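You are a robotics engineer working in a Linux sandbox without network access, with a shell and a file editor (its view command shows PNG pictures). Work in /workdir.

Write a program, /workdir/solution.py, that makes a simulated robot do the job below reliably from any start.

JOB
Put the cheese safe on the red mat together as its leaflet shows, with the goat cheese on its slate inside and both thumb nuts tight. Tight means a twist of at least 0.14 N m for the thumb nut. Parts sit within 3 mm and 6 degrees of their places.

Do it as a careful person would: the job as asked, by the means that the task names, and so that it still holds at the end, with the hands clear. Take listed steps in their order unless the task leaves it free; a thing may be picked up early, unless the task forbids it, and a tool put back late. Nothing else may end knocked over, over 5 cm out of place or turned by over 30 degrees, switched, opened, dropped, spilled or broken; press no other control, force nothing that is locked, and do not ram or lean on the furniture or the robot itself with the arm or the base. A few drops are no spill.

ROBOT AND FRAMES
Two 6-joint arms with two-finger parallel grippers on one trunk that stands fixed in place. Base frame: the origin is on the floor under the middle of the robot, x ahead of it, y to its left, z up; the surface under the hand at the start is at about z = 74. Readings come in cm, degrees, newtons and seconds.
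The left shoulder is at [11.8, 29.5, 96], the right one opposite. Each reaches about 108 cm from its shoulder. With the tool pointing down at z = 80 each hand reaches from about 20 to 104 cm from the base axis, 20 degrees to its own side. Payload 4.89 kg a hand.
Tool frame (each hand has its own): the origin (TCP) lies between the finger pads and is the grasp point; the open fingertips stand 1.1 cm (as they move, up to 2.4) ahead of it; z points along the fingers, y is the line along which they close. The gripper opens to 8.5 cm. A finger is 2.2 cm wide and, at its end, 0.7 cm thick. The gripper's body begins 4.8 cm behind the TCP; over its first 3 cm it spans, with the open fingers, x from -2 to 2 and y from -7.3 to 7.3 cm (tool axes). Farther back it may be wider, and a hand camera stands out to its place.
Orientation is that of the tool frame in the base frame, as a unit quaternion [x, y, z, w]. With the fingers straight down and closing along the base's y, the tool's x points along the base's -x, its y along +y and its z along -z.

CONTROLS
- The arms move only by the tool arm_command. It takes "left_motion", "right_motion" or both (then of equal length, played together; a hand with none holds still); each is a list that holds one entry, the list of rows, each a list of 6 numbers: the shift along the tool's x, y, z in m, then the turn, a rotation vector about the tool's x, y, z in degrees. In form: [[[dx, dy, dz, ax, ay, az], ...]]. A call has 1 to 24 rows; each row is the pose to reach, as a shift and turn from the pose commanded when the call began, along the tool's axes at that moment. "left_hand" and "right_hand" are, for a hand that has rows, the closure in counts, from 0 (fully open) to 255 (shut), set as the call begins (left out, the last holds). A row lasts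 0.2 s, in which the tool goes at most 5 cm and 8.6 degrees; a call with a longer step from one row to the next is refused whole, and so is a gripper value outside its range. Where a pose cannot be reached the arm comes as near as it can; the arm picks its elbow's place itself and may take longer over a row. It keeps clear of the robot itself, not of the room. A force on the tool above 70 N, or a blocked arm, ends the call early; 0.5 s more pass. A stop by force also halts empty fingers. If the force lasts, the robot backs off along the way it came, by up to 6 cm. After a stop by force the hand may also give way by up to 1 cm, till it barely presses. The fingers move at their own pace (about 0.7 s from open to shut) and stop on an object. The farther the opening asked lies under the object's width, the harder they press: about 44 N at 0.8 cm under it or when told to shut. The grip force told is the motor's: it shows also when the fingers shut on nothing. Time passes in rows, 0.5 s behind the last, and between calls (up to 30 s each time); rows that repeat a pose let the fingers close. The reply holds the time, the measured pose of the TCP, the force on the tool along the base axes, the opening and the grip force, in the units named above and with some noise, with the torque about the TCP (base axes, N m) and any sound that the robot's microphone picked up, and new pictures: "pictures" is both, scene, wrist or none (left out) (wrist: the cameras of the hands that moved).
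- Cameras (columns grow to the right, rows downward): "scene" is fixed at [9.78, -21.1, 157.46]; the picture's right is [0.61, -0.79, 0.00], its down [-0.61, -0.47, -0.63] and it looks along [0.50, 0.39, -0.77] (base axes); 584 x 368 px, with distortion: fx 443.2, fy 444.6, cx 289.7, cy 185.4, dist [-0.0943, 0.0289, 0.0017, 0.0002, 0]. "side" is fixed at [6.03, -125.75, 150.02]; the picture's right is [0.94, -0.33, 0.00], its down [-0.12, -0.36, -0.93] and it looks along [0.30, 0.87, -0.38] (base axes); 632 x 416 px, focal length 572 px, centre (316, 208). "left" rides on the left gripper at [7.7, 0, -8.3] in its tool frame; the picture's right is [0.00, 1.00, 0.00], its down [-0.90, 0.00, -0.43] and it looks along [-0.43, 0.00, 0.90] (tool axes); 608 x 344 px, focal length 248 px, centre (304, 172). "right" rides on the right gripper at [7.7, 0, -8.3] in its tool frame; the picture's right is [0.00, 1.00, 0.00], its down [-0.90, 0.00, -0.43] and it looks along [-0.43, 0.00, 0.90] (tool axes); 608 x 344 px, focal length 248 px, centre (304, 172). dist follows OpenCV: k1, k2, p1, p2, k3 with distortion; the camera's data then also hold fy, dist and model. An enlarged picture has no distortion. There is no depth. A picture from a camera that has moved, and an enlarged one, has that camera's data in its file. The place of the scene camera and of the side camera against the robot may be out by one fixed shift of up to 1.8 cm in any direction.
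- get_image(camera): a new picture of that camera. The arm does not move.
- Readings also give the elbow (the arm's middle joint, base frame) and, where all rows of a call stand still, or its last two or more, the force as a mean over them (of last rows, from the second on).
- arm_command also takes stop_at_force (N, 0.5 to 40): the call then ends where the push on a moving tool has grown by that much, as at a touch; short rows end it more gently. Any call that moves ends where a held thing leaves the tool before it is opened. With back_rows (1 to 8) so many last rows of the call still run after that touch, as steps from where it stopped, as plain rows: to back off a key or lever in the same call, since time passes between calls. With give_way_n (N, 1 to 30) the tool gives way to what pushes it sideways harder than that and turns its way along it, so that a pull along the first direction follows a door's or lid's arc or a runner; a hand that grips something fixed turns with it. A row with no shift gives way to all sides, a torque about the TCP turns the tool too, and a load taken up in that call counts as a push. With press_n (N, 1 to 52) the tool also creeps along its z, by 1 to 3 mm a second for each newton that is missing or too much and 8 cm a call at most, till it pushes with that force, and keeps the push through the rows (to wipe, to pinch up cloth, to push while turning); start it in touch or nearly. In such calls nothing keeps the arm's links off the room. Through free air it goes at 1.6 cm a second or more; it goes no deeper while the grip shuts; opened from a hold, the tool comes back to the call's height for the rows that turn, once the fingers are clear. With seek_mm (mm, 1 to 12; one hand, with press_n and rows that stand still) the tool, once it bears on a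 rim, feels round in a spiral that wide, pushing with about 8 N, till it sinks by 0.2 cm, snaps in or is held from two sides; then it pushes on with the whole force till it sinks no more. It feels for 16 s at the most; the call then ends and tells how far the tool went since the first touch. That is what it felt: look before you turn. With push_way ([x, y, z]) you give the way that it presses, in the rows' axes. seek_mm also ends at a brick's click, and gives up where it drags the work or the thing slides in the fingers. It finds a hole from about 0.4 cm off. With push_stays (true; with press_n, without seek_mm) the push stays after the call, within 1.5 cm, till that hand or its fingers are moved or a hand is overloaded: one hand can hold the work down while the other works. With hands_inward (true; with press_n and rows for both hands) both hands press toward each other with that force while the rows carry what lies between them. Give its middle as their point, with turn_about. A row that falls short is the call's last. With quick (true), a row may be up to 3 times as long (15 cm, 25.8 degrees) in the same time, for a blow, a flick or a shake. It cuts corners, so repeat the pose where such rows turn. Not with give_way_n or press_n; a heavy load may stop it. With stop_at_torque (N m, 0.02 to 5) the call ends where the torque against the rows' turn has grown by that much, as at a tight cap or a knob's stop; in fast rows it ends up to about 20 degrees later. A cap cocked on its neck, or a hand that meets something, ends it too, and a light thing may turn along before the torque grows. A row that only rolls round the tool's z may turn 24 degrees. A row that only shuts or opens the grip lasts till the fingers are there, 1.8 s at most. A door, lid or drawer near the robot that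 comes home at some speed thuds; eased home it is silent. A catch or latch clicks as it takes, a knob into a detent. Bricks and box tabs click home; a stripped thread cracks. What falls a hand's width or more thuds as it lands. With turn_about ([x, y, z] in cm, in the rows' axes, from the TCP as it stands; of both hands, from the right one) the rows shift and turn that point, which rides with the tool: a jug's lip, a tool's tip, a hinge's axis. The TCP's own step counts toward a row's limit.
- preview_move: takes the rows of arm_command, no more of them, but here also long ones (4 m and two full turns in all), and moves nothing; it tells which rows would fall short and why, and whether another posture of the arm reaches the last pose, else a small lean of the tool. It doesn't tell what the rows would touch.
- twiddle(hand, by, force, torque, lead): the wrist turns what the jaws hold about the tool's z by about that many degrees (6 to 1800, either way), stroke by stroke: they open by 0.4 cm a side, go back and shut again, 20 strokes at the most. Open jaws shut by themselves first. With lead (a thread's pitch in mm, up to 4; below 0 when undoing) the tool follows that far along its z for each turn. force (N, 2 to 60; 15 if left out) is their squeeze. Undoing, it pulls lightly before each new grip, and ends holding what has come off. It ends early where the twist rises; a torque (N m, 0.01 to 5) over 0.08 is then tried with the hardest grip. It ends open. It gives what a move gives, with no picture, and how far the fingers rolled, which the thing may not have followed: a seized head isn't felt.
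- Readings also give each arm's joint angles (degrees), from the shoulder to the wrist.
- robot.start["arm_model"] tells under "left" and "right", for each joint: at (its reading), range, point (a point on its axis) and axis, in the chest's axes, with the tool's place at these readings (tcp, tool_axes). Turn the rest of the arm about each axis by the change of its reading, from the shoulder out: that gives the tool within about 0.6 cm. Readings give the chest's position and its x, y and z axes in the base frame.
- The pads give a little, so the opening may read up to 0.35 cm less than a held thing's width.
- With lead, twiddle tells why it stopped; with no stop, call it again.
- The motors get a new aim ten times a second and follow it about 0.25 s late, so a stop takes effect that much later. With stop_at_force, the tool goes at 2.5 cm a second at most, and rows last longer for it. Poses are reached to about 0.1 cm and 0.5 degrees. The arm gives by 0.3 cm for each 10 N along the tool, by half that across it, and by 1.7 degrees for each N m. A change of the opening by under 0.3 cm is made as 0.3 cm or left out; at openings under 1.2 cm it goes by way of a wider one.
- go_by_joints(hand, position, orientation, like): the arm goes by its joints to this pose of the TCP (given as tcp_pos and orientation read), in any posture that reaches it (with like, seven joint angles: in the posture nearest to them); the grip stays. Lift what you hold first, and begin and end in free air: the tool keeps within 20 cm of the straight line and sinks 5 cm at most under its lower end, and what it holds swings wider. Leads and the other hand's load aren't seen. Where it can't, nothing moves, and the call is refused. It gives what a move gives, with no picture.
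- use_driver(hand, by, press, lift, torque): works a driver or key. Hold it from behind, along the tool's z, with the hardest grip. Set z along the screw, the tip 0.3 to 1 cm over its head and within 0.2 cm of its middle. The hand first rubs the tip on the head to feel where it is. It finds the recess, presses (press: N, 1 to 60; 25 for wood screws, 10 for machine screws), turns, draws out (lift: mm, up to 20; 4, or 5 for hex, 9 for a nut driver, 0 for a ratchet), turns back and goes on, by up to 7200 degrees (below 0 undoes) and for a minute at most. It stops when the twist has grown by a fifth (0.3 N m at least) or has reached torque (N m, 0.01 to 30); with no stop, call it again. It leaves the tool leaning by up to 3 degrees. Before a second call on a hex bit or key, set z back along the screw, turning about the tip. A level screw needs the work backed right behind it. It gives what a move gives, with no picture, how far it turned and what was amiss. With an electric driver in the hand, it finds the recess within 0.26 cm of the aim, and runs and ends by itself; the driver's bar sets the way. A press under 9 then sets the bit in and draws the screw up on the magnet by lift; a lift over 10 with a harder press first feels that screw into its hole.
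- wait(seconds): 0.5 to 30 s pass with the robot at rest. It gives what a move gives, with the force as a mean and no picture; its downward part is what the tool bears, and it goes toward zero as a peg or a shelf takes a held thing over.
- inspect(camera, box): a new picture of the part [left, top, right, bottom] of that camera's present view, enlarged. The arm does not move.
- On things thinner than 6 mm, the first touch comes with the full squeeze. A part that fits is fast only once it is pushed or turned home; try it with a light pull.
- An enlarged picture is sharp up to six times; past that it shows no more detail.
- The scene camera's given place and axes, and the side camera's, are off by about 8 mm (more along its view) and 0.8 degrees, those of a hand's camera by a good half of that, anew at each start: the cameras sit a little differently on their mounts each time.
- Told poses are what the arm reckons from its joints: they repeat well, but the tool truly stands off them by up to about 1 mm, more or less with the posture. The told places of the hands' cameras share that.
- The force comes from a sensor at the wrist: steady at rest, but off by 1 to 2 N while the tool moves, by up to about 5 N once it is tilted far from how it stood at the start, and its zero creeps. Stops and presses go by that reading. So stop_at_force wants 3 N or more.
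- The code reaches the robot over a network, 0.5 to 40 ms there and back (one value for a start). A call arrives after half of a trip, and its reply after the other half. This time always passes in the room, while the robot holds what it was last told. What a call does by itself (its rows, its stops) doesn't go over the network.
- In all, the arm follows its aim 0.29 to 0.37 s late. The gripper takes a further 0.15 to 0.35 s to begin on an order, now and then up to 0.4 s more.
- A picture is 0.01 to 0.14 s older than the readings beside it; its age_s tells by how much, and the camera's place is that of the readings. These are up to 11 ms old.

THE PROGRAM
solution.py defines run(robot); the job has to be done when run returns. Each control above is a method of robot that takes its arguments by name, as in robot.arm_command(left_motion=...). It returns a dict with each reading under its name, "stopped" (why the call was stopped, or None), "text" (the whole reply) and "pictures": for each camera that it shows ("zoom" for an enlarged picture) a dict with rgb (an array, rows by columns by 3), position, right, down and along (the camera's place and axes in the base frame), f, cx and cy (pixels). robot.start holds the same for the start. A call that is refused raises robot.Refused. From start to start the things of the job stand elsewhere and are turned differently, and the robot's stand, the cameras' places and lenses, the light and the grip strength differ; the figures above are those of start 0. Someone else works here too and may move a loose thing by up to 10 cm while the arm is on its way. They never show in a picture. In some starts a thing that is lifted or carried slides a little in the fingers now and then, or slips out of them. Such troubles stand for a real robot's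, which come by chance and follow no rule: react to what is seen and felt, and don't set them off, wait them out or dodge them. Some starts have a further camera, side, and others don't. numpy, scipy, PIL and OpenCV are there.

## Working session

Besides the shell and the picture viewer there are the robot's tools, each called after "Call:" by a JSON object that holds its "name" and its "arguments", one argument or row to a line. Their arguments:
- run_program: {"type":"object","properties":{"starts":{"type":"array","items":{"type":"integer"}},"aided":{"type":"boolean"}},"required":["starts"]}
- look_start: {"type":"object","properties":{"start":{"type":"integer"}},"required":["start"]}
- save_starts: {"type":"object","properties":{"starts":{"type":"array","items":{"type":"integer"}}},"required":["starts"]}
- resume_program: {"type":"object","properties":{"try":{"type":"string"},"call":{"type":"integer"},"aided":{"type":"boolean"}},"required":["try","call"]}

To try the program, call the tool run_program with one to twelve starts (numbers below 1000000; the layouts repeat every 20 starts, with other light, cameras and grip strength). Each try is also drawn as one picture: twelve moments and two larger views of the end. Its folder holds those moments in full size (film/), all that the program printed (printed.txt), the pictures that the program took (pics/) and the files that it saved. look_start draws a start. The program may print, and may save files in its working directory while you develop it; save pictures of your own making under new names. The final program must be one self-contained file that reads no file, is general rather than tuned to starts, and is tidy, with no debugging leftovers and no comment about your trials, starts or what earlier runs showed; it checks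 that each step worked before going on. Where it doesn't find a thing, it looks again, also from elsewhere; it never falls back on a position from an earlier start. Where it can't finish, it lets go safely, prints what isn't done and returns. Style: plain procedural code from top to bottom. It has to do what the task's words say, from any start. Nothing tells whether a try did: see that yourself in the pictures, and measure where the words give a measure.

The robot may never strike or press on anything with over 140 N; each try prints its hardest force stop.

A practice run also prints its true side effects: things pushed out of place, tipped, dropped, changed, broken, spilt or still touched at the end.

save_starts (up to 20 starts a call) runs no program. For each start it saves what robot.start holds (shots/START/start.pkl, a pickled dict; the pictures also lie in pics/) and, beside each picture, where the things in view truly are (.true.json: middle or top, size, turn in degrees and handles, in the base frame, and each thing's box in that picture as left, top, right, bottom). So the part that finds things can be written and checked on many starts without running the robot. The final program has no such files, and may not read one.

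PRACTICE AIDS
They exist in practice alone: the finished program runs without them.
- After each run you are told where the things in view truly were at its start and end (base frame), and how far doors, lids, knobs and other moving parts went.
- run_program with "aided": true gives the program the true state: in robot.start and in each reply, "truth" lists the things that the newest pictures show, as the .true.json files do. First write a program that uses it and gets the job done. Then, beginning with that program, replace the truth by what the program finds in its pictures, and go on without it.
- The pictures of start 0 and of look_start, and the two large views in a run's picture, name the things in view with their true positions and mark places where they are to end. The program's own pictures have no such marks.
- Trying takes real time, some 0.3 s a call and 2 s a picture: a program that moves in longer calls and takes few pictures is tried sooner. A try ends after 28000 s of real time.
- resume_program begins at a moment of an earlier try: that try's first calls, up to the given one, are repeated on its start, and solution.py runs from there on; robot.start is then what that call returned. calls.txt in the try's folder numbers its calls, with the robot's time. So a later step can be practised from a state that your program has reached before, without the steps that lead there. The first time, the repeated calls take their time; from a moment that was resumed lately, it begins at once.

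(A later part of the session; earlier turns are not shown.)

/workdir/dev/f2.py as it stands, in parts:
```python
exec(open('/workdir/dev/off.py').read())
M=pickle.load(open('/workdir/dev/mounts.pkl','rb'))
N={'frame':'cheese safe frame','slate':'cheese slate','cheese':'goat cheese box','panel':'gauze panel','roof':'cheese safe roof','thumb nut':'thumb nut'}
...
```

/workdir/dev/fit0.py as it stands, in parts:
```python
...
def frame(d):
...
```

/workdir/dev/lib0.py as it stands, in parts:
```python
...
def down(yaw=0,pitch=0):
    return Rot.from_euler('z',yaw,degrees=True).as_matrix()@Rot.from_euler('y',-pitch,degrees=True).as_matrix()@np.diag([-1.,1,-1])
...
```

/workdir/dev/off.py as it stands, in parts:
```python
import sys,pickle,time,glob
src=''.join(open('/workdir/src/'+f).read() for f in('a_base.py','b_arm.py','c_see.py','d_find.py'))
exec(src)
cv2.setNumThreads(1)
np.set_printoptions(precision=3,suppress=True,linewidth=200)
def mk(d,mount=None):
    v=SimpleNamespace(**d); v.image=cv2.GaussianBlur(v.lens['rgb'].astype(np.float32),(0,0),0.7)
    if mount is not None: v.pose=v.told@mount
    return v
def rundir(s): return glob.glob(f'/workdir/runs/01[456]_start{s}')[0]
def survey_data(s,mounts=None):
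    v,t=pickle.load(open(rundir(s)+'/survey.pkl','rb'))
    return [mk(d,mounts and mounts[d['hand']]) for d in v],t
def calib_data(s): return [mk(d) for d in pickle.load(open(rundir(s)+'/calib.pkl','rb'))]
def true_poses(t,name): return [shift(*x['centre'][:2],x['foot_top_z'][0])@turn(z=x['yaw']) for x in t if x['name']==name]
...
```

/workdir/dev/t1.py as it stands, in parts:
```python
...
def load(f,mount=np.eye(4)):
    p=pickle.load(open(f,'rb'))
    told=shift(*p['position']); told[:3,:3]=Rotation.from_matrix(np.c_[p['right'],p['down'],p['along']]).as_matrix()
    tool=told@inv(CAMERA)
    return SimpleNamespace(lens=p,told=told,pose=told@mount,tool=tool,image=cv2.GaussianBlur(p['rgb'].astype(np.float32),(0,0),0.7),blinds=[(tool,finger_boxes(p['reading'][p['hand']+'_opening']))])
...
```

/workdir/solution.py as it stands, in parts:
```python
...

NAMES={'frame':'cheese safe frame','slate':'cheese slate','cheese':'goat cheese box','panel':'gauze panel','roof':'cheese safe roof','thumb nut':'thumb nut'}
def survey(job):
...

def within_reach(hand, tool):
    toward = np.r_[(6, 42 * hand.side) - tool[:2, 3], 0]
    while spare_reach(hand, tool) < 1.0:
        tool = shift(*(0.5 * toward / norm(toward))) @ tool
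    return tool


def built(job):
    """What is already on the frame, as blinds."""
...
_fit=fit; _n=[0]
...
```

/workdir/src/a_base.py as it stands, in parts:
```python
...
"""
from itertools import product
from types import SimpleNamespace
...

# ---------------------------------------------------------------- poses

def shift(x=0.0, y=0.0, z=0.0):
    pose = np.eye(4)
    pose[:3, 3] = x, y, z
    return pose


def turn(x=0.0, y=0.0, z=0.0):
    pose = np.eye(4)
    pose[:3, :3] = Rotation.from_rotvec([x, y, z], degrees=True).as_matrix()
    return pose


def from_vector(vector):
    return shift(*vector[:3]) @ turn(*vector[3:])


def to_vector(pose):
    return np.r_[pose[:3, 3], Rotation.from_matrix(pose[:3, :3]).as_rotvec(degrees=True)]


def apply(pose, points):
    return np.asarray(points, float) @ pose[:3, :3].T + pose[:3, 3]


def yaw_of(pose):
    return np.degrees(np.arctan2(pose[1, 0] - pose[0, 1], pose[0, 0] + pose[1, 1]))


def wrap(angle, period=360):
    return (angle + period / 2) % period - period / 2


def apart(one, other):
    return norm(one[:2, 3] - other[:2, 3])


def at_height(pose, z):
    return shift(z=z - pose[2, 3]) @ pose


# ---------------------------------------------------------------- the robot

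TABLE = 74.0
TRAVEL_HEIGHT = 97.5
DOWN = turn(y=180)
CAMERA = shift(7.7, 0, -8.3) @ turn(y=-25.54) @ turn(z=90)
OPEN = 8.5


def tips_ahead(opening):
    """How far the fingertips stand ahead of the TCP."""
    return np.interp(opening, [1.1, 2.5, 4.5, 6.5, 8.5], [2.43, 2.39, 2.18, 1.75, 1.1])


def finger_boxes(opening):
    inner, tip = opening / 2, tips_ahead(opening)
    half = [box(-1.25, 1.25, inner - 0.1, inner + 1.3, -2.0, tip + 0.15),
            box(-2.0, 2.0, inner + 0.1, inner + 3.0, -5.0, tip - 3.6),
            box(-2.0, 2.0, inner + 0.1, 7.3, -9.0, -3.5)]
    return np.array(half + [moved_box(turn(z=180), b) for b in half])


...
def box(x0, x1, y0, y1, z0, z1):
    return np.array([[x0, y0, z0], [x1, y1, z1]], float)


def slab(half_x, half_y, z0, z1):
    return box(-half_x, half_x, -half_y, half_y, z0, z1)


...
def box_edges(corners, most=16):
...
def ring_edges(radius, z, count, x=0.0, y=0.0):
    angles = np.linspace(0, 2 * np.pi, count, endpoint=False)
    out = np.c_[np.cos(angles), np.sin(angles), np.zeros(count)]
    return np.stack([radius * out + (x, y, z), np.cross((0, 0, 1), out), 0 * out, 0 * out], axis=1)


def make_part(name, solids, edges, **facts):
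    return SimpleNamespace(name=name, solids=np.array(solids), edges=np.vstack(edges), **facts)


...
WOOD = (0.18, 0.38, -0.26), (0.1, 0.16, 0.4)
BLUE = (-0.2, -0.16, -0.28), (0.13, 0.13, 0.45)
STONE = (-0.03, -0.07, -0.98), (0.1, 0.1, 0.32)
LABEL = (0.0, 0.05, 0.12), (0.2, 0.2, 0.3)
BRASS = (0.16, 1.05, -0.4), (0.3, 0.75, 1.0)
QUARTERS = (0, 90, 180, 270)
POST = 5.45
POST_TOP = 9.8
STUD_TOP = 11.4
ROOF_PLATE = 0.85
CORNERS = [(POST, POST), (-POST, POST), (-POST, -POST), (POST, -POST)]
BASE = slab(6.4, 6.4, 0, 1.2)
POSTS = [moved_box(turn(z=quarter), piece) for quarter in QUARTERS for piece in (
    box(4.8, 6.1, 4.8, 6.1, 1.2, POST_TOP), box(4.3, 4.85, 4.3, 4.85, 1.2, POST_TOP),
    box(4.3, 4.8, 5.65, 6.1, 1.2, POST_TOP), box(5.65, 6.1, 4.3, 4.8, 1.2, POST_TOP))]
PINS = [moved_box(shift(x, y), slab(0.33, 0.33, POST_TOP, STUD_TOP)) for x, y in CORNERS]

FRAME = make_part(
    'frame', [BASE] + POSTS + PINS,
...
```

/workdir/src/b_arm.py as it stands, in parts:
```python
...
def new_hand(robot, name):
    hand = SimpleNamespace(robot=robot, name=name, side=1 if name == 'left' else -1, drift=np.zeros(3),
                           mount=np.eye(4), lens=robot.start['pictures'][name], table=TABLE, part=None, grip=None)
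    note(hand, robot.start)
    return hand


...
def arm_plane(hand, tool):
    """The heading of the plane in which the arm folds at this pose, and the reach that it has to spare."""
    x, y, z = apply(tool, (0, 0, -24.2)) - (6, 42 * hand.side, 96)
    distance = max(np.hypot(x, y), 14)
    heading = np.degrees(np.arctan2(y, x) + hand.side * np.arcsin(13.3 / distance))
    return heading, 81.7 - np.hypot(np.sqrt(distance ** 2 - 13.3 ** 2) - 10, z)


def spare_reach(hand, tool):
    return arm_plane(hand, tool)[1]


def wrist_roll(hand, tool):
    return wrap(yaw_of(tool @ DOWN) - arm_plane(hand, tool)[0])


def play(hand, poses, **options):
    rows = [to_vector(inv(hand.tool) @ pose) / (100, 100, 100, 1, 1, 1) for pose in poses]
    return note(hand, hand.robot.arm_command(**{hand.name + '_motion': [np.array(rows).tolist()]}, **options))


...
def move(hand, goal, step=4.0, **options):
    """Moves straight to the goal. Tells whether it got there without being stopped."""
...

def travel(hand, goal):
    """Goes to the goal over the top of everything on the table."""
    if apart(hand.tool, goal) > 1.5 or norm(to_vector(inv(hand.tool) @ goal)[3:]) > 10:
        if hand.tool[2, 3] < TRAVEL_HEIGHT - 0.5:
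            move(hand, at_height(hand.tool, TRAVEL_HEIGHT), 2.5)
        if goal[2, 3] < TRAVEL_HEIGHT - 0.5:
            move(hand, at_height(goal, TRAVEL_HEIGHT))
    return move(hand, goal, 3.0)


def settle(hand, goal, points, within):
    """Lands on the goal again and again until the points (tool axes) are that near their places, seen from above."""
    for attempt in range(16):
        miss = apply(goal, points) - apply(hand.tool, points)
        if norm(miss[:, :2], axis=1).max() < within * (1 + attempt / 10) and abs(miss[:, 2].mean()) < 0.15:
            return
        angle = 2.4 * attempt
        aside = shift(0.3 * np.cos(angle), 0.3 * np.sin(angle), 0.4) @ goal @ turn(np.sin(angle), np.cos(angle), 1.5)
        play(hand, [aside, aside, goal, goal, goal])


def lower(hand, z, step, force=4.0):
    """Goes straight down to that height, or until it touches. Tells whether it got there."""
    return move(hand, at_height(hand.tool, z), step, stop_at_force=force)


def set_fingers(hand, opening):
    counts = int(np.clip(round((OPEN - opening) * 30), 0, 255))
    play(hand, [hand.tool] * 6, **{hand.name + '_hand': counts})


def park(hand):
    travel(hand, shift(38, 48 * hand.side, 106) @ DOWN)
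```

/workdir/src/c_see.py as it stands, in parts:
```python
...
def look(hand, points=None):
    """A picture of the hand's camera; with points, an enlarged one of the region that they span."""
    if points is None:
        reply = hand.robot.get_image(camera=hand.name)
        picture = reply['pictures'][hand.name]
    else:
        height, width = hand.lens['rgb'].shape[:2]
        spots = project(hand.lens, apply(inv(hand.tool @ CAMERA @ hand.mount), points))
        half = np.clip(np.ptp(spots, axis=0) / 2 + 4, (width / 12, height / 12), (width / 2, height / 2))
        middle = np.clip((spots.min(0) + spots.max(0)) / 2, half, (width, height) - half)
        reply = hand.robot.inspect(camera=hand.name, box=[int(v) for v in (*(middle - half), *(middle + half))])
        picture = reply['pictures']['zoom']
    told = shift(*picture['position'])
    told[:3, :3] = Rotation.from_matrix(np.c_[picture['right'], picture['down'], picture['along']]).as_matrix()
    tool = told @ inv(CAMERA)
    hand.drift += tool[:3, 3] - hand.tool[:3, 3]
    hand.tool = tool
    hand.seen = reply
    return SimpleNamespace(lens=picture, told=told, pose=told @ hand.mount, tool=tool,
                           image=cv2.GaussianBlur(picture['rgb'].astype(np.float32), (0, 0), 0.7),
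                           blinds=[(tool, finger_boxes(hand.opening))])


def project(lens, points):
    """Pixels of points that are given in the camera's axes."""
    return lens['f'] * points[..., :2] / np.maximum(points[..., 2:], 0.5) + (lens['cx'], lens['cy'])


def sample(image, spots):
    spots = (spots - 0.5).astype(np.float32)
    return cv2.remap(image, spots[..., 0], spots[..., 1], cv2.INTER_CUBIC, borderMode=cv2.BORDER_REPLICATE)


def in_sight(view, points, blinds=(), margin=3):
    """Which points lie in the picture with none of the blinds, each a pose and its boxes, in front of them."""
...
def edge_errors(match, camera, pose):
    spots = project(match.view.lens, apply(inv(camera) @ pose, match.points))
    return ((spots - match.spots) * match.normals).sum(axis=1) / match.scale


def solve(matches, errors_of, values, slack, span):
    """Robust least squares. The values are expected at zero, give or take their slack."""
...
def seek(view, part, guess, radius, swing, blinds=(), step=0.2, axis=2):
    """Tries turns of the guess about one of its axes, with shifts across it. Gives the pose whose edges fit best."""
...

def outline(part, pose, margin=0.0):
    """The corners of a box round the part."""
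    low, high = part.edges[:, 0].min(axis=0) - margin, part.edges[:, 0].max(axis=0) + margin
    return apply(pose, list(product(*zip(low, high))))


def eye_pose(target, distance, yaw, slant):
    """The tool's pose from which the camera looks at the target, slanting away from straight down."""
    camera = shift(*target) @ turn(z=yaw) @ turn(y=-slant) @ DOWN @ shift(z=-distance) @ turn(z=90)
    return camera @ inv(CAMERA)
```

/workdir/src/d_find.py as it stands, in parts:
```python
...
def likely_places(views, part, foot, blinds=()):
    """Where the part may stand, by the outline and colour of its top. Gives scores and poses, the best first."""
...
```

```bash
cd /workdir; python - <<'E'
p='src/a_base.py'; s=open(p).read()
s=s.replace('''

# ---------------------------------------------------------------- poses
''','''

class Setback(Exception):
    """A step went wrong in a way that a fresh look and another try may mend."""


# ---------------------------------------------------------------- poses
''',1)
s=s.replace('''

# ---------------------------------------------------------------- the robot
''','''

def upright(pose):
    return shift(*pose[:3, 3]) @ turn(z=yaw_of(pose))


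# ---------------------------------------------------------------- the robot
''',1)
s=s.replace("OPEN = 8.5\n","OPEN = 8.5\nHAND_BODY = [(-4.0, 4.0, -4.5, 4.5, -20, -7.8), (0.0, 10.0, -1.6, 1.6, -20, -7.4)]\n")
i=s.index("FRAME = make_part(")
s=s[:i]+'''# Of each part: its top's colour and height (face), the turn after which it repeats (0 if round) and the heights at
# which it may rest (feet); its width between the fingers, their gape before, their squeeze and their tips' height.
FRAME = make_part(
    'frame', [BASE] + POSTS + PINS,
    [box_edges(BASE, 24), box_edges(slab(2.86, 2.86, 1.2, 1.2), 6)] + [box_edges(b, 7) for b in POSTS],
    tint=WOOD, face=1.2, period=90)
SLATE = make_part(
    'slate', [slab(2.8, 2.8, 0.1, 1.3)], [box_edges(slab(2.8, 2.8, 0.1, 1.3), 20)],
    tint=STONE, face=1.3, period=90, feet=(0, 1.0), width=5.6, gape=7.0, squeeze=1.0, tips=0.3)
CHEESE = make_part(
    'cheese', [slab(1.7, 1.7, 0, 2.8)], [ring_edges(radius, 2.8, 36) for radius in (1.85, 2.02, 2.38)],
    tint=LABEL, face=2.8, period=0, feet=(0, 2.1), width=4.75, gape=6.4, squeeze=0.3, tips=0.5)
PANEL = make_part(
    'panel', [slab(4.75, 0.35, 0.14, 8.36), slab(4.61, 0.21, 0, 8.5)],
    [box_edges(slab(4.75, 0.35, 0.14, 8.36), 20), box_edges(slab(4.61, 0.21, 8.5, 8.5), 6)]
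    + [box_edges(box(-3.55, 3.55, y, y, 1.05, 7.45), 4) for y in (-0.35, 0.35)],
    tint=BLUE, face=8.4, period=180, feet=(0.5, 1.2), width=0.7, gape=2.6, squeeze=0.7, tips=6.0)
ROOF = make_part(
    'roof', [slab(6.4, 6.4, 0, ROOF_PLATE), slab(1.3, 1.3, ROOF_PLATE, 3.2)],
    [box_edges(slab(6.4, 6.4, 0, ROOF_PLATE), 24)] + [ring_edges(0.34, ROOF_PLATE, 12, x, y) for x, y in CORNERS],
    tint=BLUE, face=ROOF_PLATE, period=90, feet=(0, POST_TOP, STUD_TOP), width=2.6, gape=4.6, squeeze=1.2, tips=1.25)
NUT = make_part(
    'thumb nut', [slab(0.7, 0.7, 0, 1.4)], [ring_edges(0.9, 1.6, 32), ring_edges(1.08, 1.4, 32)],
    tint=BRASS, face=1.5, period=0, feet=(0, POST_TOP + ROOF_PLATE), width=2.16, gape=3.8, squeeze=1.0, tips=0.35)

# The leaflet's steps, with each part's seat on the frame. The brass studs are on the posts (+, +) and (-, -).
STEPS = ([(SLATE, shift(z=0.8)), (CHEESE, shift(z=2.1))]
         + [(PANEL, turn(z=quarter) @ shift(0, 5.25, 1.2)) for quarter in QUARTERS]
         + [(ROOF, shift(z=POST_TOP))]
         + [(NUT, shift(x, y, POST_TOP + ROOF_PLATE)) for x, y in CORNERS[::2]])
'''
s=s.replace('''    return SimpleNamespace(name=name, solids=np.array(solids), edges=np.vstack(edges), **facts)''','''    solids, edges = np.array(solids), np.vstack(edges)
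    return SimpleNamespace(name=name, solids=solids, edges=edges, top=max(solids.max(axis=(0, 1))[2], facts['face']),
                           **facts)''')
open(p,'w').write(s)

p='src/b_arm.py'; s=open(p).read()
s=s.replace("part=None, grip=None)","part=None, grip=None,\n                           source=None)")
s=s.replace('''def wrist_roll(''','''def within_reach(hand, tool):
    toward = np.r_[(6, 42 * hand.side) - tool[:2, 3], 0]
    while spare_reach(hand, tool) < 0.8:
        tool = shift(*(0.25 * toward / norm(toward))) @ tool
    return tool


def wrist_roll(''')
s=s.replace('''    return note(hand, hand.robot.arm_command(**{hand.name + '_motion': [np.array(rows).tolist()]}, **options))
''','''    reply = note(hand, hand.robot.arm_command(**{hand.name + '_motion': [np.array(rows).tolist()]}, **options))
    if hand.part and hand.opening < hand.part.width - 0.22:
        name, hand.part = hand.part.name, None
        raise Setback(f'the {name} slipped out of the fingers')
    return reply
''')
i=s.index('def travel('); j=s.index('def settle(')
s=s[:i]+'''def travel(hand, goal):
    """Goes to the goal over the top of everything on the table, and feels its way down."""
    low = goal[2, 3] < TRAVEL_HEIGHT - 0.5
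    if apart(hand.tool, goal) > 1.5 or norm(to_vector(inv(hand.tool) @ goal)[3:]) > 10:
        rise(hand)
        if low:
            move(hand, within_reach(hand, at_height(goal, TRAVEL_HEIGHT)))
    if not (move(hand, goal, 0.5, stop_at_force=6.0) if low else move(hand, goal)):
        raise Setback(f'the {hand.name} hand was stopped on its way')


def rise(hand):
    for z, step in ((min(hand.tool[2, 3] + 1.5, 94), 0.5), (94, 2.5), (TRAVEL_HEIGHT, 2.5)):
        if hand.tool[2, 3] < z - 0.5:
            move(hand, within_reach(hand, at_height(hand.tool, z)), step)


'''+s[j:]
s=s.replace('''def park(hand):
    travel(hand, shift(38, 48 * hand.side, 106) @ DOWN)''','''def park(hand):
    place = shift(38, 48 * hand.side, 106) @ DOWN
    if apart(hand.tool, place) > 1:
        travel(hand, place)''')
open(p,'w').write(s)

p='src/c_see.py'; s=open(p).read()
s=s.replace("    hand.seen = reply\n","")
s=s.replace('''def outline(''','''def locate(views, part, guess, radius, swing, slack, blinds=(), axis=2):
    """Measures a part that is near the guess. Gives its pose and the share of its edges found."""
    slack = slack if part.period else (*slack[:5], 0.01)
    swing = swing if part.period or axis != 2 else 0
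    starts = guess, seek(views[0], part, guess, radius, swing, blinds, 0.1, axis)
    results = [fit(views, part, start, slack, blinds, (0.2, 0.1, 0.06, 0.06)) for start in starts]
    pose, share, matches = max(results, key=lambda result: result[1])
    return pose, share if sum(len(match.points) for match in matches) > 24 else 0.0


def outline(''')
open(p,'w').write(s)
E
cat > src/e_steps.py <<'E'


# ---------------------------------------------------------------- surveying

def frame_model(job):
    """The part by which the frame is best seen, and its place on the frame."""
    return next(((part, seat) for part, seat in job.done if part is ROOF), (FRAME, np.eye(4)))


def built(job, but=None):
    """The frame and what is on it, as blinds."""
    return [(job.frame @ seat, part.solids) for part, seat in [(FRAME, np.eye(4)), *job.done] if part is not but]


def photograph_table(job):
    """Pictures of the whole table from both hands, each time from other places."""
    sway, views = (0, 0, 1, -1)[job.surveys % 4], []
    job.surveys += 1
    for hand in job.hands:
        park(hand)
    for hand in job.hands:
        for x in (50, 66, 82):
            target = x - 5 * abs(sway), (17 + 7 * sway) * hand.side - 3, TABLE
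            travel(hand, within_reach(hand, eye_pose(target, 41, 20 * sway, 12)))
            views.append(look(hand))
        park(hand)
    return views


def follow_frame(job, views):
    """Takes note of it if the frame has been moved."""
    model, seat = frame_model(job)
    blinds = built(job, model) if model is FRAME else ()
    for _, pose in likely_places(views, model, TABLE + seat[2, 3], blinds):
        if apart(pose, job.frame) < 12:
            turned = wrap(yaw_of(pose) - yaw_of(job.frame), 90)
            if apart(pose, job.frame) > 0.5 or abs(turned) > 2.5:
                job.frame = shift(*pose[:2, 3], TABLE) @ turn(z=yaw_of(job.frame) + turned)
            return


def loose_places(job, views, part):
    """Where loose parts of this kind seem to be, on the table or on the frame, the likeliest first."""
    places, taken = [], [job.frame @ seat for other, seat in job.done if other is part]
    for foot in part.feet:
        for score, pose in likely_places(views, part, TABLE + foot, built(job)):
            if (abs((inv(job.frame) @ pose)[:2, 3]).max() < 6.4) == (foot > 0.5):
                places.append((score * 0.7 ** sum(apart(pose, miss) < 1.5 for miss in job.misses), pose))
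    found = []
    for score, pose in sorted(places, key=lambda place: -place[0]):
        if score > 0.08 and all(apart(pose, other) > 2 for other in taken + found):
            found.append(pose)
    return found


def survey(job):
    """Finds the frame, the parts that are still loose, and whatever else stands on the table."""
    views = photograph_table(job)
    follow_frame(job, views)
    job.clutter, job.loose = clutter(views), []
    for part in (SLATE, CHEESE, PANEL, ROOF, NUT):
        count = sum(other is part for other, _ in STEPS[len(job.done):])
        job.loose += [(part, pose) for pose in (loose_places(job, views, part)[:count] if count else ())]


# ---------------------------------------------------------------- the frame and the cameras

def calibrate(job, hand):
    """Finds how the hand's camera sits on its mount, by looking at the frame from all round. Gives the views."""
    matches, heading = [], arm_plane(hand, job.frame @ DOWN)[0]
    for index, roll in enumerate(np.linspace(-140, 140, 7)):
        distance, slant = ((25, 25.5), (33, 12))[index % 2]
        tool = within_reach(hand, eye_pose(job.frame[:3, 3] + (0, 0, 6), distance, heading + roll, slant))
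        (move if index else travel)(hand, tool)
        view = look(hand, outline(FRAME, job.frame, 1.5))
        starts = [seek(view, FRAME, shift(z=z) @ job.frame, 2.5, 6, step=0.25) for z in (-1.2, -0.4, 0.4, 1.2)]
        _, share, found = max((fit([view], FRAME, start, (1, 1, 1, 0.5, 0.5, 8)) for start in starts),
                              key=lambda result: result[1])
        matches += found if share > 0.7 else []
        if index > len(matches) + 1:
            raise Setback('the frame is not where it seemed to be')
    values, guess = np.zeros(12), at_height(job.frame, TABLE)
    for span in (1, 0.3, 0.1, 0.06):
        values = solve(matches, lambda v: np.concatenate(
            [edge_errors(m, m.view.told @ from_vector(v[6:]), guess @ from_vector(v[:6])) for m in matches]),
            values, (2, 2, 0.05, 0.1, 0.1, 10) + (0.5,) * 6, span)
    job.frame, hand.mount = guess @ from_vector(values[:6]), from_vector(values[6:])
    hand.table = job.frame[2, 3]
    for match in matches:
        match.view.pose = match.view.told @ hand.mount
    park(hand)
    return [match.view for match in matches]


def turn_to_studs(job, views):
    """Turns the frame's axes to suit STEPS: brass studs on the first diagonal, and the dowel (-, +) the far one."""
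    yellowness = np.zeros(4)
    for view, (index, (x, y)) in product(views, enumerate(CORNERS)):
        pin = apply(inv(view.pose) @ job.frame, [[(x, y, z) for z in np.linspace(10.3, 11.3, 6)]])
        _, green, blue = sample(view.image, project(view.lens, pin))[0].T + 10
        yellowness[index] += np.median(np.log(green / blue))
    first = int(yellowness[1::2].sum() > yellowness[::2].sum())
    job.frame = max((job.frame @ turn(z=quarter) for quarter in QUARTERS[first::2]),
                    key=lambda pose: apply(pose, (-POST, POST, 0))[0])
    print('studs', yellowness / len(views), to_vector(job.frame))


def find_frame(job):
    places = likely_places(photograph_table(job), FRAME, TABLE)
    if not places:
        raise Setback('the frame is not to be seen')
    job.frame = max(places, key=lambda place: place[0] * 0.5 ** sum(apart(place[1], m) < 2 for m in job.misses))[1]
    job.misses.append(job.frame)
    for hand in job.hands:
        views = calibrate(job, hand)
    job.misses.clear()
    turn_to_studs(job, views)


def measure_frame(job, hand, views):
    """Renews the frame's pose as this hand sees it. Tells whether the frame was recognised."""
    model, seat = frame_model(job)
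    blinds = built(job, model) + ([(views[0].tool @ hand.grip, hand.part.solids)] if hand.part else [])
    pose, share = locate(views, model, at_height(upright(job.frame), hand.table) @ seat, 0.8, 3,
                         (1, 1, 0.03, 0.06, 0.06, 8), blinds)
    if share > 0.58:
        job.frame = pose @ inv(seat)
    return share > 0.58


# ---------------------------------------------------------------- gripping

def grip_of(part, yaw):
    """The tool's pose on the part."""
    return shift(z=part.tips + tips_ahead(part.width)) @ turn(z=yaw) @ DOWN


def top_points(blinds):
    return np.vstack([apply(pose, list(product(*(np.linspace(a, b, int((b - a) / 0.5) + 2)
                                                 for a, b in zip(low[:2], high[:2])), high[2:])))
                      for pose, boxes in blinds for low, high in boxes])


def clearance(tool, opening, obstacles):
    """The least gap between the hand and the tops of the obstacles; below zero if it would come down on them."""
    boxes = np.vstack([finger_boxes(opening), [box(*limits) for limits in HAND_BODY]])
    points = apply(inv(tool), obstacles[norm(obstacles[:, :2] - tool[:2, 3], axis=1) < 16])[:, None]
    beside = np.maximum(boxes[:, 0, :2] - points[..., :2], points[..., :2] - boxes[:, 1, :2]).max(axis=2)
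    return np.maximum(beside, points[..., 2] - boxes[:, 1, 2]).min(initial=3.0)


def choose_grip(job, hand, part, pose, others):
    """The turn of the hand that keeps it clearest of other things and lets its camera see the part."""
    beyond = norm(job.clutter[:, :2] - pose[:2, 3], axis=1) > part.width / 2 + 0.8
    obstacles = np.vstack([job.clutter[beyond], top_points(others)])

    def merit(yaw):
        tool = pose @ grip_of(part, yaw)
        view = SimpleNamespace(lens=hand.lens, image=hand.lens['rgb'], pose=shift(z=4) @ tool @ CAMERA, blinds=others)
        tried = sum(apart(tool, miss) < 1.5 and abs(wrap(yaw_of(tool @ inv(miss)))) < 25 for miss in job.misses)
        return (min(clearance(tool, part.gape, obstacles), 2.0) + in_sight(view, apply(pose, part.edges[:, 0])).mean()
                - 0.6 * abs(wrist_roll(hand, tool) / 150) ** 3 - 1.5 * tried)

    yaw = max((yaw for yaw in range(0, 360, part.period or 10)
               if abs(wrist_roll(hand, pose @ grip_of(part, yaw))) < 160), key=merit)
    print('grip', part.name, hand.name, to_vector(pose)[[0, 1, 2, 5]], 'roll', round(wrist_roll(hand, pose @ grip_of(part, yaw))),
          'clear', round(clearance(pose @ grip_of(part, yaw), part.gape, obstacles), 2))
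    return yaw


def choose_hand(job, *places):
    """The hand that reaches these places best. The other one makes way."""
    hand = max(job.hands, key=lambda h: min(spare_reach(h, at_height(p @ DOWN, TRAVEL_HEIGHT)) for p in places))
    for other in job.hands:
        if other is not hand:
            park(other)
    return hand


def reach_for(job, hand, part, pose, height_slack=0.08):
    """Brings the open fingers down round the part, measuring it on the way. Gives its pose."""
    others = built(job) + [(place, other.solids) for other, place in job.loose]
    others = [(place, boxes) for place, boxes in others if boxes is not part.solids or apart(place, pose) > 1]
    yaw = choose_grip(job, hand, part, pose, others)
    job.misses.append(pose @ grip_of(part, yaw))
    pose = shift(z=hand.table - TABLE) @ pose
    set_fingers(hand, part.gape)
    for height in (min(12.0, 95 - (pose @ grip_of(part, 0))[2, 3]), part.top - part.tips + 1.0):
        travel(hand, within_reach(hand, shift(z=height) @ pose @ grip_of(part, yaw)))
        pose, share = locate([look(hand, outline(part, pose, 1.5))], part, pose, 1.2, 6,
                             (1, 1, height_slack, 1, 1, 8), others)
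        pose = upright(pose)
        if share < 0.6:
            raise Setback(f'the {part.name} is not where it seemed to be')
    goal = pose @ grip_of(part, yaw)
    settle(hand, shift(z=height) @ goal, [(1, 0, 2), (-1, 0, 2)], 0.06)
    if not lower(hand, goal[2, 3], 0.4) and hand.tool[2, 3] > goal[2, 3] + 0.25:
        raise Setback(f'the hand met something on its way down to the {part.name}')
    job.misses.pop()
    return pose


def close_on(hand, part, squeeze):
    set_fingers(hand, part.width - squeeze)
    if abs(hand.opening - part.width) > 0.2:
        set_fingers(hand, part.gape)
        raise Setback(f'the fingers did not close on the {part.name}')


def pick(job, hand, part, pose):
    reach_for(job, hand, part, pose)
    close_on(hand, part, part.squeeze)
    hand.part, hand.grip, hand.source = part, inv(grip_of(part, 0)), hand.tool
    rise(hand)


def measure_grip(job, hand, views):
    """Renews the part's pose in the fingers, where it may have slid or swung. Tells whether it was recognised."""
    tool = views[0].tool
    pose, share = locate(views, hand.part, tool @ hand.grip, 1.8, 8, (0.4, 0.04, 0.3, 0.3, 4, 0.3), built(job), 1)
    if share > 0.6:
        hand.grip = inv(tool) @ pose
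    print('in hand', to_vector(grip_of(hand.part, 0) @ inv(tool) @ pose), round(share, 2))
    return share > 0.6


def release(hand):
    part, hand.part = hand.part, None
    set_fingers(hand, part.gape)


def put_back(hand):
    """Sets what the hand holds down where it was picked up."""
    goal = hand.source @ inv(grip_of(hand.part, 0)) @ inv(hand.grip)
    travel(hand, shift(z=4) @ goal)
    lower(hand, goal[2, 3] - 0.3, 0.2)
    release(hand)
    rise(hand)


# ---------------------------------------------------------------- putting parts on the frame

def over_seat(job, hand, seat, height):
    """The tool's pose that holds the part at this height over its seat."""
    return job.frame @ shift(z=height) @ seat @ inv(hand.grip)


def height_over(job, hand, seat):
    return (inv(job.frame @ seat) @ hand.tool @ hand.grip)[2, 3]


def take_sight(job, hand, seat, closeup):
    """Measures the part in the fingers and the frame. The close-up spans the given points about the seat."""
    views = [look(hand), look(hand, apply(job.frame @ seat, closeup))]
    if not measure_grip(job, hand, views):
        raise Setback(f'the {hand.part.name} is askew in the fingers')
    if not measure_frame(job, hand, views):
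        raise Setback('the frame is not where it was')


def line_up(job, hand, seat, height, within):
    goal, points = over_seat(job, hand, seat, height), outline(hand.part, hand.grip)[::2]
    move(hand, goal, 1.0)
    settle(hand, goal, points if hand.part.period else hand.grip[None, :3, 3], within)


def lower_to(job, hand, seat, height, step, force=4.0):
    arrived = lower(hand, hand.tool[2, 3] - height_over(job, hand, seat) + height, step, force)
    print('lowered', arrived, to_vector(inv(job.frame @ seat) @ hand.tool @ hand.grip))
    return arrived


def is_home(job, hand, seat, limit):
    """Whether the part is down on its seat. It may be lower than reckoned, if it has slid."""
    if height_over(job, hand, seat) > limit:
        measure_grip(job, hand, [look(hand)])
    return height_over(job, hand, seat) < limit


def put_inside(job, hand, seat):
    """Lowers the slate or the cheese between the posts."""
    travel(hand, over_seat(job, hand, seat, 13.3 - seat[2, 3]))
    take_sight(job, hand, seat, outline(FRAME, inv(seat)))
    travel(hand, over_seat(job, hand, seat, 2.0))
    take_sight(job, hand, seat, [(-6.5, -4, 0), (-6.5, 4, 0), (2, 0, 4)])
    line_up(job, hand, seat, 1.0, 0.04)
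    lower_to(job, hand, seat, -0.3, 0.08)
    return is_home(job, hand, seat, 0.33)


def put_panel(job, hand, seat):
    travel(hand, within_reach(hand, over_seat(job, hand, seat, 11.5)))
    take_sight(job, hand, seat, [(-6.5, -1.5, 8.6), (-6.5, 1.5, 8.6), (-3, 0, 17.8)])
    line_up(job, hand, seat, 10.0, 0.04)
    if lower_to(job, hand, seat, 9.1, 0.3) and lower_to(job, hand, seat, 7.9, 0.1):
        if lower_to(job, hand, seat, 0.5, 0.4, 8):
            lower_to(job, hand, seat, -0.3, 0.08)
    return is_home(job, hand, seat, 2.0)


def put_roof(job, hand, seat):
    travel(hand, over_seat(job, hand, seat, 3.5) @ shift(x=-3.3))
    take_sight(job, hand, seat, [(-6.8, -7, 0), (-6.8, 7, 0), (-1.5, -6.8, 4.4), (-1.5, 6.8, 4.4)])
    move(hand, over_seat(job, hand, seat, 3.3), 1.0)
    line_up(job, hand, seat, 2.2, 0.04)
    lower_to(job, hand, seat, -0.3, 0.1)
    return is_home(job, hand, seat, 0.5)


def put_nut(job, hand, seat):
    travel(hand, within_reach(hand, over_seat(job, hand, seat, 4.0)))
    take_sight(job, hand, seat, [(-1.5, -1.5, 0), (-1.5, 1.5, 0), (1.5, 0, 5.6)])
    line_up(job, hand, seat, 1.5, 0.03)
    lower_to(job, hand, seat, -0.3, 0.08)
    return is_home(job, hand, seat, 0.85)


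def sits(job, hand, part, seat, highest):
    """Whether the part is on its seat, no higher than that. In doubt it looks from a second side."""
    rise(hand)
    for slant, yaw in ((25, 0), (20, 50)):
        place = job.frame @ seat
        travel(hand, within_reach(hand, eye_pose(place[:3, 3] + (0, 0, part.top), 106 - place[2, 3] - part.top,
                                                 yaw_of(hand.tool @ DOWN) + yaw, slant)))
        views = [look(hand), look(hand, outline(part, place, 2.0))]
        if measure_frame(job, hand, views):
            pose, share = locate(views[::-1], part, job.frame @ seat @ shift(z=highest - 0.2), 0.5, 3,
                                 (0.3, 0.3, 0.3, 2, 2, 3), built(job))
            off = to_vector(inv(job.frame @ seat) @ pose)
            print('sits', part.name, off, round(share, 2))
            if share > 0.6 and norm(off[:2]) < 0.22 and -0.2 < off[2] < highest and norm(off[3:]) < 3:
                return True
    return False


def install(job, part, seat):
    """Fetches a part, puts it on its seat and sees that it sits."""
    index = next((index for index, (other, _) in enumerate(job.loose) if other is part), None)
    if index is None:
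        raise Setback(f'no {part.name} is to be seen')
    _, pose = job.loose.pop(index)
    hand = choose_hand(job, pose, job.frame @ seat)
    pick(job, hand, part, pose)
    seat = min((seat @ turn(z=yaw) for yaw in range(0, 360, part.period or 90)),
               key=lambda turned: abs(wrist_roll(hand, job.frame @ turned @ inv(hand.grip))))
    put = {PANEL.name: put_panel, ROOF.name: put_roof, NUT.name: put_nut}.get(part.name, put_inside)
    if not any(put(job, hand, seat) for _ in range(5)):
        raise Setback(f'the {part.name} does not go into its place')
    release(hand)
    if not sits(job, hand, part, seat, 0.8 if part is NUT else 0.2):
        raise Setback(f'the {part.name} does not sit in its place')
    job.done.append((part, seat))


# ---------------------------------------------------------------- tightening

TWIST = 0.2


def twist_of(hand):
    return hand.reply[hand.name + '_ft_torque'][2]


def tighten(job, seat):
    """Runs a nut down its stud with light strokes, then turns it tight with a hard grip."""
    hand = choose_hand(job, job.frame @ seat)
    reach_for(job, hand, NUT, at_height(job.frame, TABLE) @ seat @ shift(z=0.4), 0.3)
    for _ in range(5):
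        reply = note(hand, hand.robot.twiddle(hand=hand.name, by=1800, force=15, torque=0.06, lead=1.0))
        print('twiddle', reply['stopped'], reply['fingers rolled'], reply['strokes'], to_vector(hand.tool @ DOWN), hand.opening, twist_of(hand))
        if reply['stopped']:
            break
    set_fingers(hand, NUT.gape)
    move(hand, turn_in_place(hand.tool, 40 - wrist_roll(hand, hand.tool)))
    zero = twist_of(hand)
    close_on(hand, NUT, NUT.width)
    print('zero', zero, twist_of(hand), hand.reply[hand.name + '_contact_force'])
    for _ in range(40):
        if abs(twist_of(hand) - zero) > TWIST:
            break
        play(hand, [hand.tool @ turn(z=angle) for angle in (1, 2, 3, 3, 3)])
        print('twist', round(yaw_of(hand.tool @ DOWN), 1), twist_of(hand) - zero, hand.reply[hand.name + '_contact_force'], hand.opening)
    tight = abs(twist_of(hand) - zero) > TWIST
    set_fingers(hand, NUT.gape)
    if not sits(job, hand, NUT, seat, 0.2) or not tight:
        raise Setback('a thumb nut is not tight')


def turn_in_place(pose, yaw):
    return shift(*pose[:3, 3]) @ turn(z=yaw) @ shift(*-pose[:3, 3]) @ pose


# ---------------------------------------------------------------- the job

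def free_hands(job):
    for hand in job.hands:
        with suppress(Setback):
            if hand.part:
                put_back(hand)
        if hand.part:
            release(hand)
        with suppress(Setback):
            park(hand)


def persist(job, step, *arguments):
    """Does a step. After a setback it frees the hands, surveys the table again and starts the step over."""
    for attempt in range(8):
        try:
            if attempt and job.loose is not None:
                survey(job)
            return step(job, *arguments)
        except Setback as setback:
            print('Setback:', setback)
            free_hands(job)
    raise Setback('eight tries at one step failed')


def run(robot):
    job = SimpleNamespace(hands=[new_hand(robot, name) for name in ('left', 'right')], frame=None, loose=None,
                          clutter=None, done=[], misses=[], surveys=0)
    tight = 0
    try:
        persist(job, find_frame)
        persist(job, survey)
        for part, seat in STEPS:
            persist(job, install, part, seat)
            if part is NUT:
                persist(job, tighten, seat)
                tight += 1
        print('The cheese safe is together and both thumb nuts are tight.')
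    except (Setback, robot.Refused) as reason:
        missing = ', '.join(part.name for part, _ in STEPS[len(job.done):]) or 'none'
        print(f'Not finished ({reason}). Parts not in place: {missing}. Thumb nuts not tight: {2 - tight}.')
    free_hands(job)
E
sed -i 's/^from itertools import product/from contextlib import suppress\nfrom itertools import product/' src/a_base.py
cat > src/z_debug.py <<'E'

np.set_printoptions(precision=2,suppress=True,linewidth=200)
import pickle as _pk
_locate=locate; _n=[0]; _now=[0]; _fit=fit; _last=[]
def fit(*a,**k):
    r=_fit(*a,**k); _last.append(r); del _last[:-2]; return r
def locate(views,part,guess,*a,**k):
    pose,share=_locate(views,part,guess,*a,**k)
    ms=max(_last,key=lambda r:r[1])[2]; ims=[]
    for v in views:
        im=v.lens['rgb'][:,:,::-1].copy()
        for m in ms:
            if m.view is not v: continue
            u=project(m.view.lens,apply(inv(m.view.pose)@pose,m.points)); e=edge_errors(m,m.view.pose,pose)
            ok=(m.weight>0.15)&(abs(e)<0.03+0.5/m.scale)
            for p,o in zip(u,ok): cv2.circle(im,(int((p[0]-.5)*16),int((p[1]-.5)*16)),14,(0,255,0) if o else (255,0,255),-1,cv2.LINE_AA,4)
        ims.append(cv2.resize(im,(608,344)))
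    _n[0]+=1
    cv2.imwrite(f'fit{_n[0]:03d}_{part.name[:5]}.jpg',np.hstack(ims[:2]),[cv2.IMWRITE_JPEG_QUALITY,88])
    if share<0.72: _pk.dump(([{k:x for k,x in vars(v).items() if k!='image'} for v in views],part.name,guess,a,k),open(f'fit{_n[0]:03d}.pkl','wb'))
    print(f'  [{_n[0]:03d} t={_now[0]:.0f} {part.name} {share:.2f}/{min(r[1] for r in _last):.2f} n={sum(len(m.points) for m in ms)} {to_vector(pose)}]')
    return pose,share
_note=note
def note(hand,r):
    _now[0]=r['time']
    if r.get('heard'): print('SOUND',r['time'],r['heard'])
    if r.get('stopped') and 'as much as was asked' not in r['stopped']: print('STOP',r['time'],r['stopped'][:150],r[hand.name+'_tcp_pos'])
    return _note(hand,r)
_photo=photograph_table
def photograph_table(job):
    vs=_photo(job)
    cv2.imwrite(f'survey{job.surveys}.jpg',np.vstack([np.hstack([vs[i].lens['rgb'],vs[i+3].lens['rgb']]) for i in (2,1,0)])[:,:,::-1])
    _pk.dump(([{k:x for k,x in vars(v).items() if k!='image'} for v in vs],job.frame,len(job.done)),open(f'survey{job.surveys}.pkl','wb'))
    return vs
_survey=survey
def survey(job):
    _survey(job); print('SURVEY',job.surveys,to_vector(job.frame)[[0,1,5]],[(p.name,to_vector(q)[[0,1,2,5]].round(1).tolist()) for p,q in job.loose])
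E
cat > dev/build.sh <<'E'
cd /workdir; cat src/a_base.py src/b_arm.py src/c_see.py src/d_find.py src/e_steps.py src/z_debug.py > solution.py; python -c "import solution"; python -m pyflakes solution.py 2>/dev/null; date
E
sh dev/build.sh
cat > dev/s1.py <<'E'
exec(open('/workdir/solution.py').read().split("\nnp.set_printoptions")[0]); exec('import sys'+open('/workdir/dev/off.py').read().split('exec(src)')[1].replace('\n','\nimport pickle,time,glob\n',1))
M=pickle.load(open('/workdir/dev/mounts.pkl','rb'))
for s in range(100,120):
    V,t=survey_data(s,M[s]); F=true_poses(t,'cheese safe frame')[0]
    hs=[SimpleNamespace(name=n,side=k,lens=V[0].lens,part=None) for n,k in(('left',1),('right',-1))]
    job=SimpleNamespace(hands=hs,frame=F,done=[],misses=[],surveys=0)
    turn_to_studs(job,[mk(d,M[s]['right']) for d in pickle.load(open(rundir(s)+'/calib.pkl','rb')) if d['hand']=='right']); print(s,'true yaw',yaw_of(F))
    photograph_table=lambda job:V; park=lambda h:0
    t0=time.time(); survey(job); t1=time.time()
    for part,seat in STEPS:
        i=next(i for i,(o,_) in enumerate(job.loose) if o is part); _,pose=job.loose.pop(i)
        h=choose_hand(job,pose,job.frame@seat)
        choose_grip(job,h,part,pose,built(job)+[(p,o.solids) for o,p in job.loose]); job.done.append((part,seat))
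    print('time',t1-t0,time.time()-t1)
E
python dev/s1.py > /tmp/s1.txt; grep -E "studs|true" /tmp/s1.txt | paste - - | cut -c1-150; grep -E "grip|true" /tmp/s1.txt | awk '$NF<1.5 || /true/ || $(NF-2)>110 || $(NF-2)<-110' | grep -B1 grip | grep -v '^--'; tail -1 /tmp/s1.txt
```

```text
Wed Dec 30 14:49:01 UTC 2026
studs [0.928 0.418 0.967 0.338] [ 59.1   4.6  74.   -0.   -0.  -97. ]	100 true yaw -97.0
studs [0.806 0.441 1.044 0.309] [ 62.1  -2.   74.    0.    0.  -85. ]	101 true yaw -85.0
studs [0.873 0.391 1.03  0.402] [ 61.2   6.   74.    0.    0.  -88. ]	102 true yaw -88.0
studs [0.966 0.312 0.935 0.38 ] [ 70.2  -4.5  74.    0.    0.  170. ]	103 true yaw 170.0
studs [1.089 0.403 1.077 0.354] [  60.2   -0.1   74.    -0.    -0.  -102. ]	104 true yaw -102.0
studs [0.745 0.44  0.911 0.339] [ 55.8   5.3  74.   -0.   -0.  -96. ]	105 true yaw -96.00000000000001
studs [0.518 0.341 0.812 0.263] [ 51.8  -6.4  74.    0.    0.  -81. ]	106 true yaw -81.0
studs [0.889 0.426 1.056 0.429] [ 59.4  -1.7  74.    0.    0.  164. ]	107 true yaw 164.0
studs [1.166 0.445 0.957 0.395] [ 63.4  -4.3  74.    0.    0.  -84. ]	108 true yaw -84.0
studs [0.949 0.391 1.054 0.329] [ 57.1   3.2  74.   -0.   -0.  -99. ]	109 true yaw -99.0
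studs [1.117 0.403 0.942 0.413] [ 66.8 -11.   74.    0.    0.  -79. ]	110 true yaw 101.0
studs [0.688 0.416 0.658 0.365] [  72.3    2.8   74.    -0.    -0.  -100. ]	111 true yaw -100.0
studs [0.827 0.356 0.679 0.283] [ 58.4   0.4  74.    0.    0.  -82. ]	112 true yaw -82.0
studs [0.894 0.379 1.069 0.358] [ 60.9   4.8  74.   -0.   -0.  -92. ]	113 true yaw -92.0
studs [0.953 0.405 1.03  0.386] [ 59.   -7.1  74.    0.    0.  -90. ]	114 true yaw -89.99999999999999
studs [0.919 0.376 0.824 0.328] [ 56.5   4.8  74.   -0.   -0.  -98. ]	115 true yaw -98.00000000000001
studs [0.868 0.402 1.043 0.324] [ 83.7   1.4  74.    0.    0.  178. ]	116 true yaw -2.0
studs [0.775 0.335 0.995 0.294] [ 64.4   5.7  74.    0.    0.  -80. ]	117 true yaw -80.0
studs [0.898 0.436 1.012 0.227] [ 66.8   4.3  74.   -0.   -0.  -92. ]	118 true yaw -92.0
studs [1.003 0.441 1.091 0.333] [  71.     8.2   74.    -0.    -0.  -112. ]	119 true yaw -112.0
100 true yaw -97.0
grip slate left [72.5    7.5   74.    18.209] roll 35 clear 1.12
grip panel left [46.5   21.25  74.5   90.406] roll -79 clear 1.15
grip panel left [55.    21.25  74.5   90.406] roll -81 clear 1.15
grip thumb nut right [71.25 -3.5  74.    0.  ] roll 130 clear 2.18
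101 true yaw -85.0
grip panel left [62.25  14.25  74.5   75.941] roll 90 clear 1.15
grip panel left [58.25  15.25  74.5   75.941] roll 90 clear 1.15
102 true yaw -88.0
grip cheese left [72.25  3.25 74.    0.  ] roll 10 clear 0.5
grip panel left [ 55.     21.5    74.5   104.871] roll -67 clear 1.15
grip panel left [ 63.     23.75   74.5   104.871] roll -70 clear 1.15
103 true yaw 170.0
grip panel right [64.    12.75  74.5   86.789] roll 53 clear 1.15
grip panel right [68.25  12.5   74.5   86.789] roll 55 clear 1.15
grip thumb nut right [59.75 -7.75 74.    0.  ] roll -30 clear -0.1
104 true yaw -102.0
grip cheese right [ 67.25 -11.75  74.     0.  ] roll 95 clear 0.95
grip panel right [48.75  15.5   74.5   86.789] roll 44 clear 1.15
grip panel left [57.    15.    74.5   86.789] roll -79 clear 1.07
grip thumb nut left [74.25  6.5  74.    0.  ] roll -122 clear 2.02
105 true yaw -96.00000000000001
grip slate right [ 71.25  -27.25   74.     86.491] roll -5 clear 1.42
grip panel left [49.5   23.75  74.5   79.557] roll 86 clear 1.12
grip panel left [61.75  21.5   74.5   79.557] roll 87 clear 1.12
grip panel left [57.75  22.25  74.5   79.557] roll 87 clear 1.1
grip thumb nut left [66.    1.25 74.    0.  ] roll -146 clear -0.1
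106 true yaw -81.0
grip panel left [63.5   13.    74.5   90.406] roll -75 clear 1.15
grip panel left [55.25  12.75  74.5   90.406] roll -72 clear 1.05
107 true yaw 164.0
grip panel left [ 56.5    18.75   74.5   104.871] roll -64 clear 1.15
grip panel right [ 48.5    16.25   74.5   104.871] roll 62 clear 1.15
108 true yaw -84.0
grip panel right [56.75  12.25  74.5   97.638] roll 61 clear 1.08
grip panel left [52.75  11.75  74.5   97.638] roll -63 clear 1.15
grip thumb nut left [73.75  1.   74.    0.  ] roll -148 clear 0.28
109 true yaw -99.0
grip panel left [61.    21.25  74.5   94.022] roll -78 clear 1.09
grip panel left [65.25  21.75  74.5   94.022] roll -79 clear 1.15
110 true yaw 101.0
grip cheese right [ 61.75 -41.    74.     0.  ] roll -57 clear 0.83
grip panel right [46.25   5.75  74.5   75.941] roll 38 clear 1.11
grip panel right [50.25   4.5   74.5   72.325] roll 38 clear 1.05
111 true yaw -100.0
grip cheese left [85.25  6.75 74.    0.  ] roll -155 clear 1.62
grip panel left [73.    22.25  74.5   97.638] roll -77 clear 1.11
grip panel left [81.25  23.5   74.5   97.638] roll -78 clear 1.08
112 true yaw -82.0
grip panel left [57.25  17.5   74.5   83.173] roll -85 clear 1.15
grip panel left [65.5   16.25  74.5   83.173] roll -85 clear 1.11
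113 true yaw -92.0
grip panel left [57.25  18.75  74.5   83.173] roll -86 clear 1.05
grip panel left [49.    20.25  74.5   83.173] roll -86 clear 1.15
114 true yaw -89.99999999999999
grip panel left [65.25   7.5   74.5   90.406] roll -71 clear 1.05
grip panel left [61.25   7.5   74.5   90.406] roll -69 clear 1.15
grip thumb nut right [73.  -7.5 74.   0. ] roll 143 clear 1.89
115 true yaw -98.00000000000001
grip panel left [ 49.     22.5    74.5   101.254] roll -71 clear 1.15
grip panel left [ 53.25   23.     74.5   101.254] roll -72 clear 1.12
grip thumb nut right [60.25 -7.5  74.    0.  ] roll 59 clear 1.08
116 true yaw -2.0
grip panel right [67.5   11.75  74.5   94.022] roll 62 clear 1.09
grip panel left [63.5   11.    74.5   94.022] roll -69 clear 1.15
grip panel left [59.25  10.75  74.5   94.022] roll -68 clear 1.15
117 true yaw -80.0
grip panel left [58.5   21.    74.5   94.022] roll -78 clear 1.15
grip panel left [54.25  21.    74.5   90.406] roll -81 clear 1.15
grip thumb nut left [76.25  5.   74.    0.  ] roll -152 clear 1.15
grip thumb nut left [70. 17. 74.  0.] roll -60 clear -0.1
118 true yaw -92.0
grip slate left [78.5    2.25  74.    72.835] roll 2 clear 0.53
grip panel left [59.    18.5   74.5   90.406] roll -79 clear 1.15
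grip panel left [67.5   18.75  74.5   86.789] roll -84 clear 1.15
119 true yaw -112.0
grip panel left [68.5   25.75  74.5   94.022] roll -83 clear 1.15
grip panel left [72.75  25.75  74.5   94.022] roll -83 clear 1.06
grip panel left [81.    26.25  74.5   94.022] roll -84 clear 1.15
time 10.013921976089478 0.15451383590698242
```

```bash
cd /workdir; ls -t pics | head -40 | tr '\n' ' '; python - <<'E'
import json,cv2,numpy as np
d=json.load(open('start0/pics/000_side.json')); print(d)
im=cv2.imread('start0/pics/000_side.png')
R=np.array([d['right'],d['down'],d['along']]); 
def pr(p):
    c=R@(np.array(p)-d['position']); return d['f']*c[:2]/c[2]+(d['cx'],d['cy'])
u=pr((55.9,-3.9,106.89+8)); k=10; x0,y0=int(u[0]-45),int(u[1]-50)
big=cv2.resize(im[y0:y0+100,x0:x0+90],None,fx=k,fy=k,interpolation=cv2.INTER_CUBIC)
big=np.clip(255*(big/255.)**.6,0,255).astype(np.uint8)
for z in range(-2,22,2):
    for x in(-10,-8,-6,-4,-2,0,2,4):
        q=(pr((55.9+x,-3.9,106.89+z))-(x0,y0))*k
        cv2.circle(big,tuple(int(v) for v in q),3,(0,0,255) if z%10==0 or x==0 else (0,255,0),-1)
cv2.imwrite('pics/m.png',big)
E
```

```text
m.png hull.png bare.png all.png sv4.png m1.png m2.png t1.png {'position': [6.03, -125.75, 150.02], 'right': [0.9449, -0.3273, 0.0], 'down': [-0.1239, -0.3577, -0.9256], 'along': [0.3029, 0.8746, -0.3786], 'f': 571.5, 'cx': 316.0, 'cy': 208.0, 'age_s': 0.045}
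```

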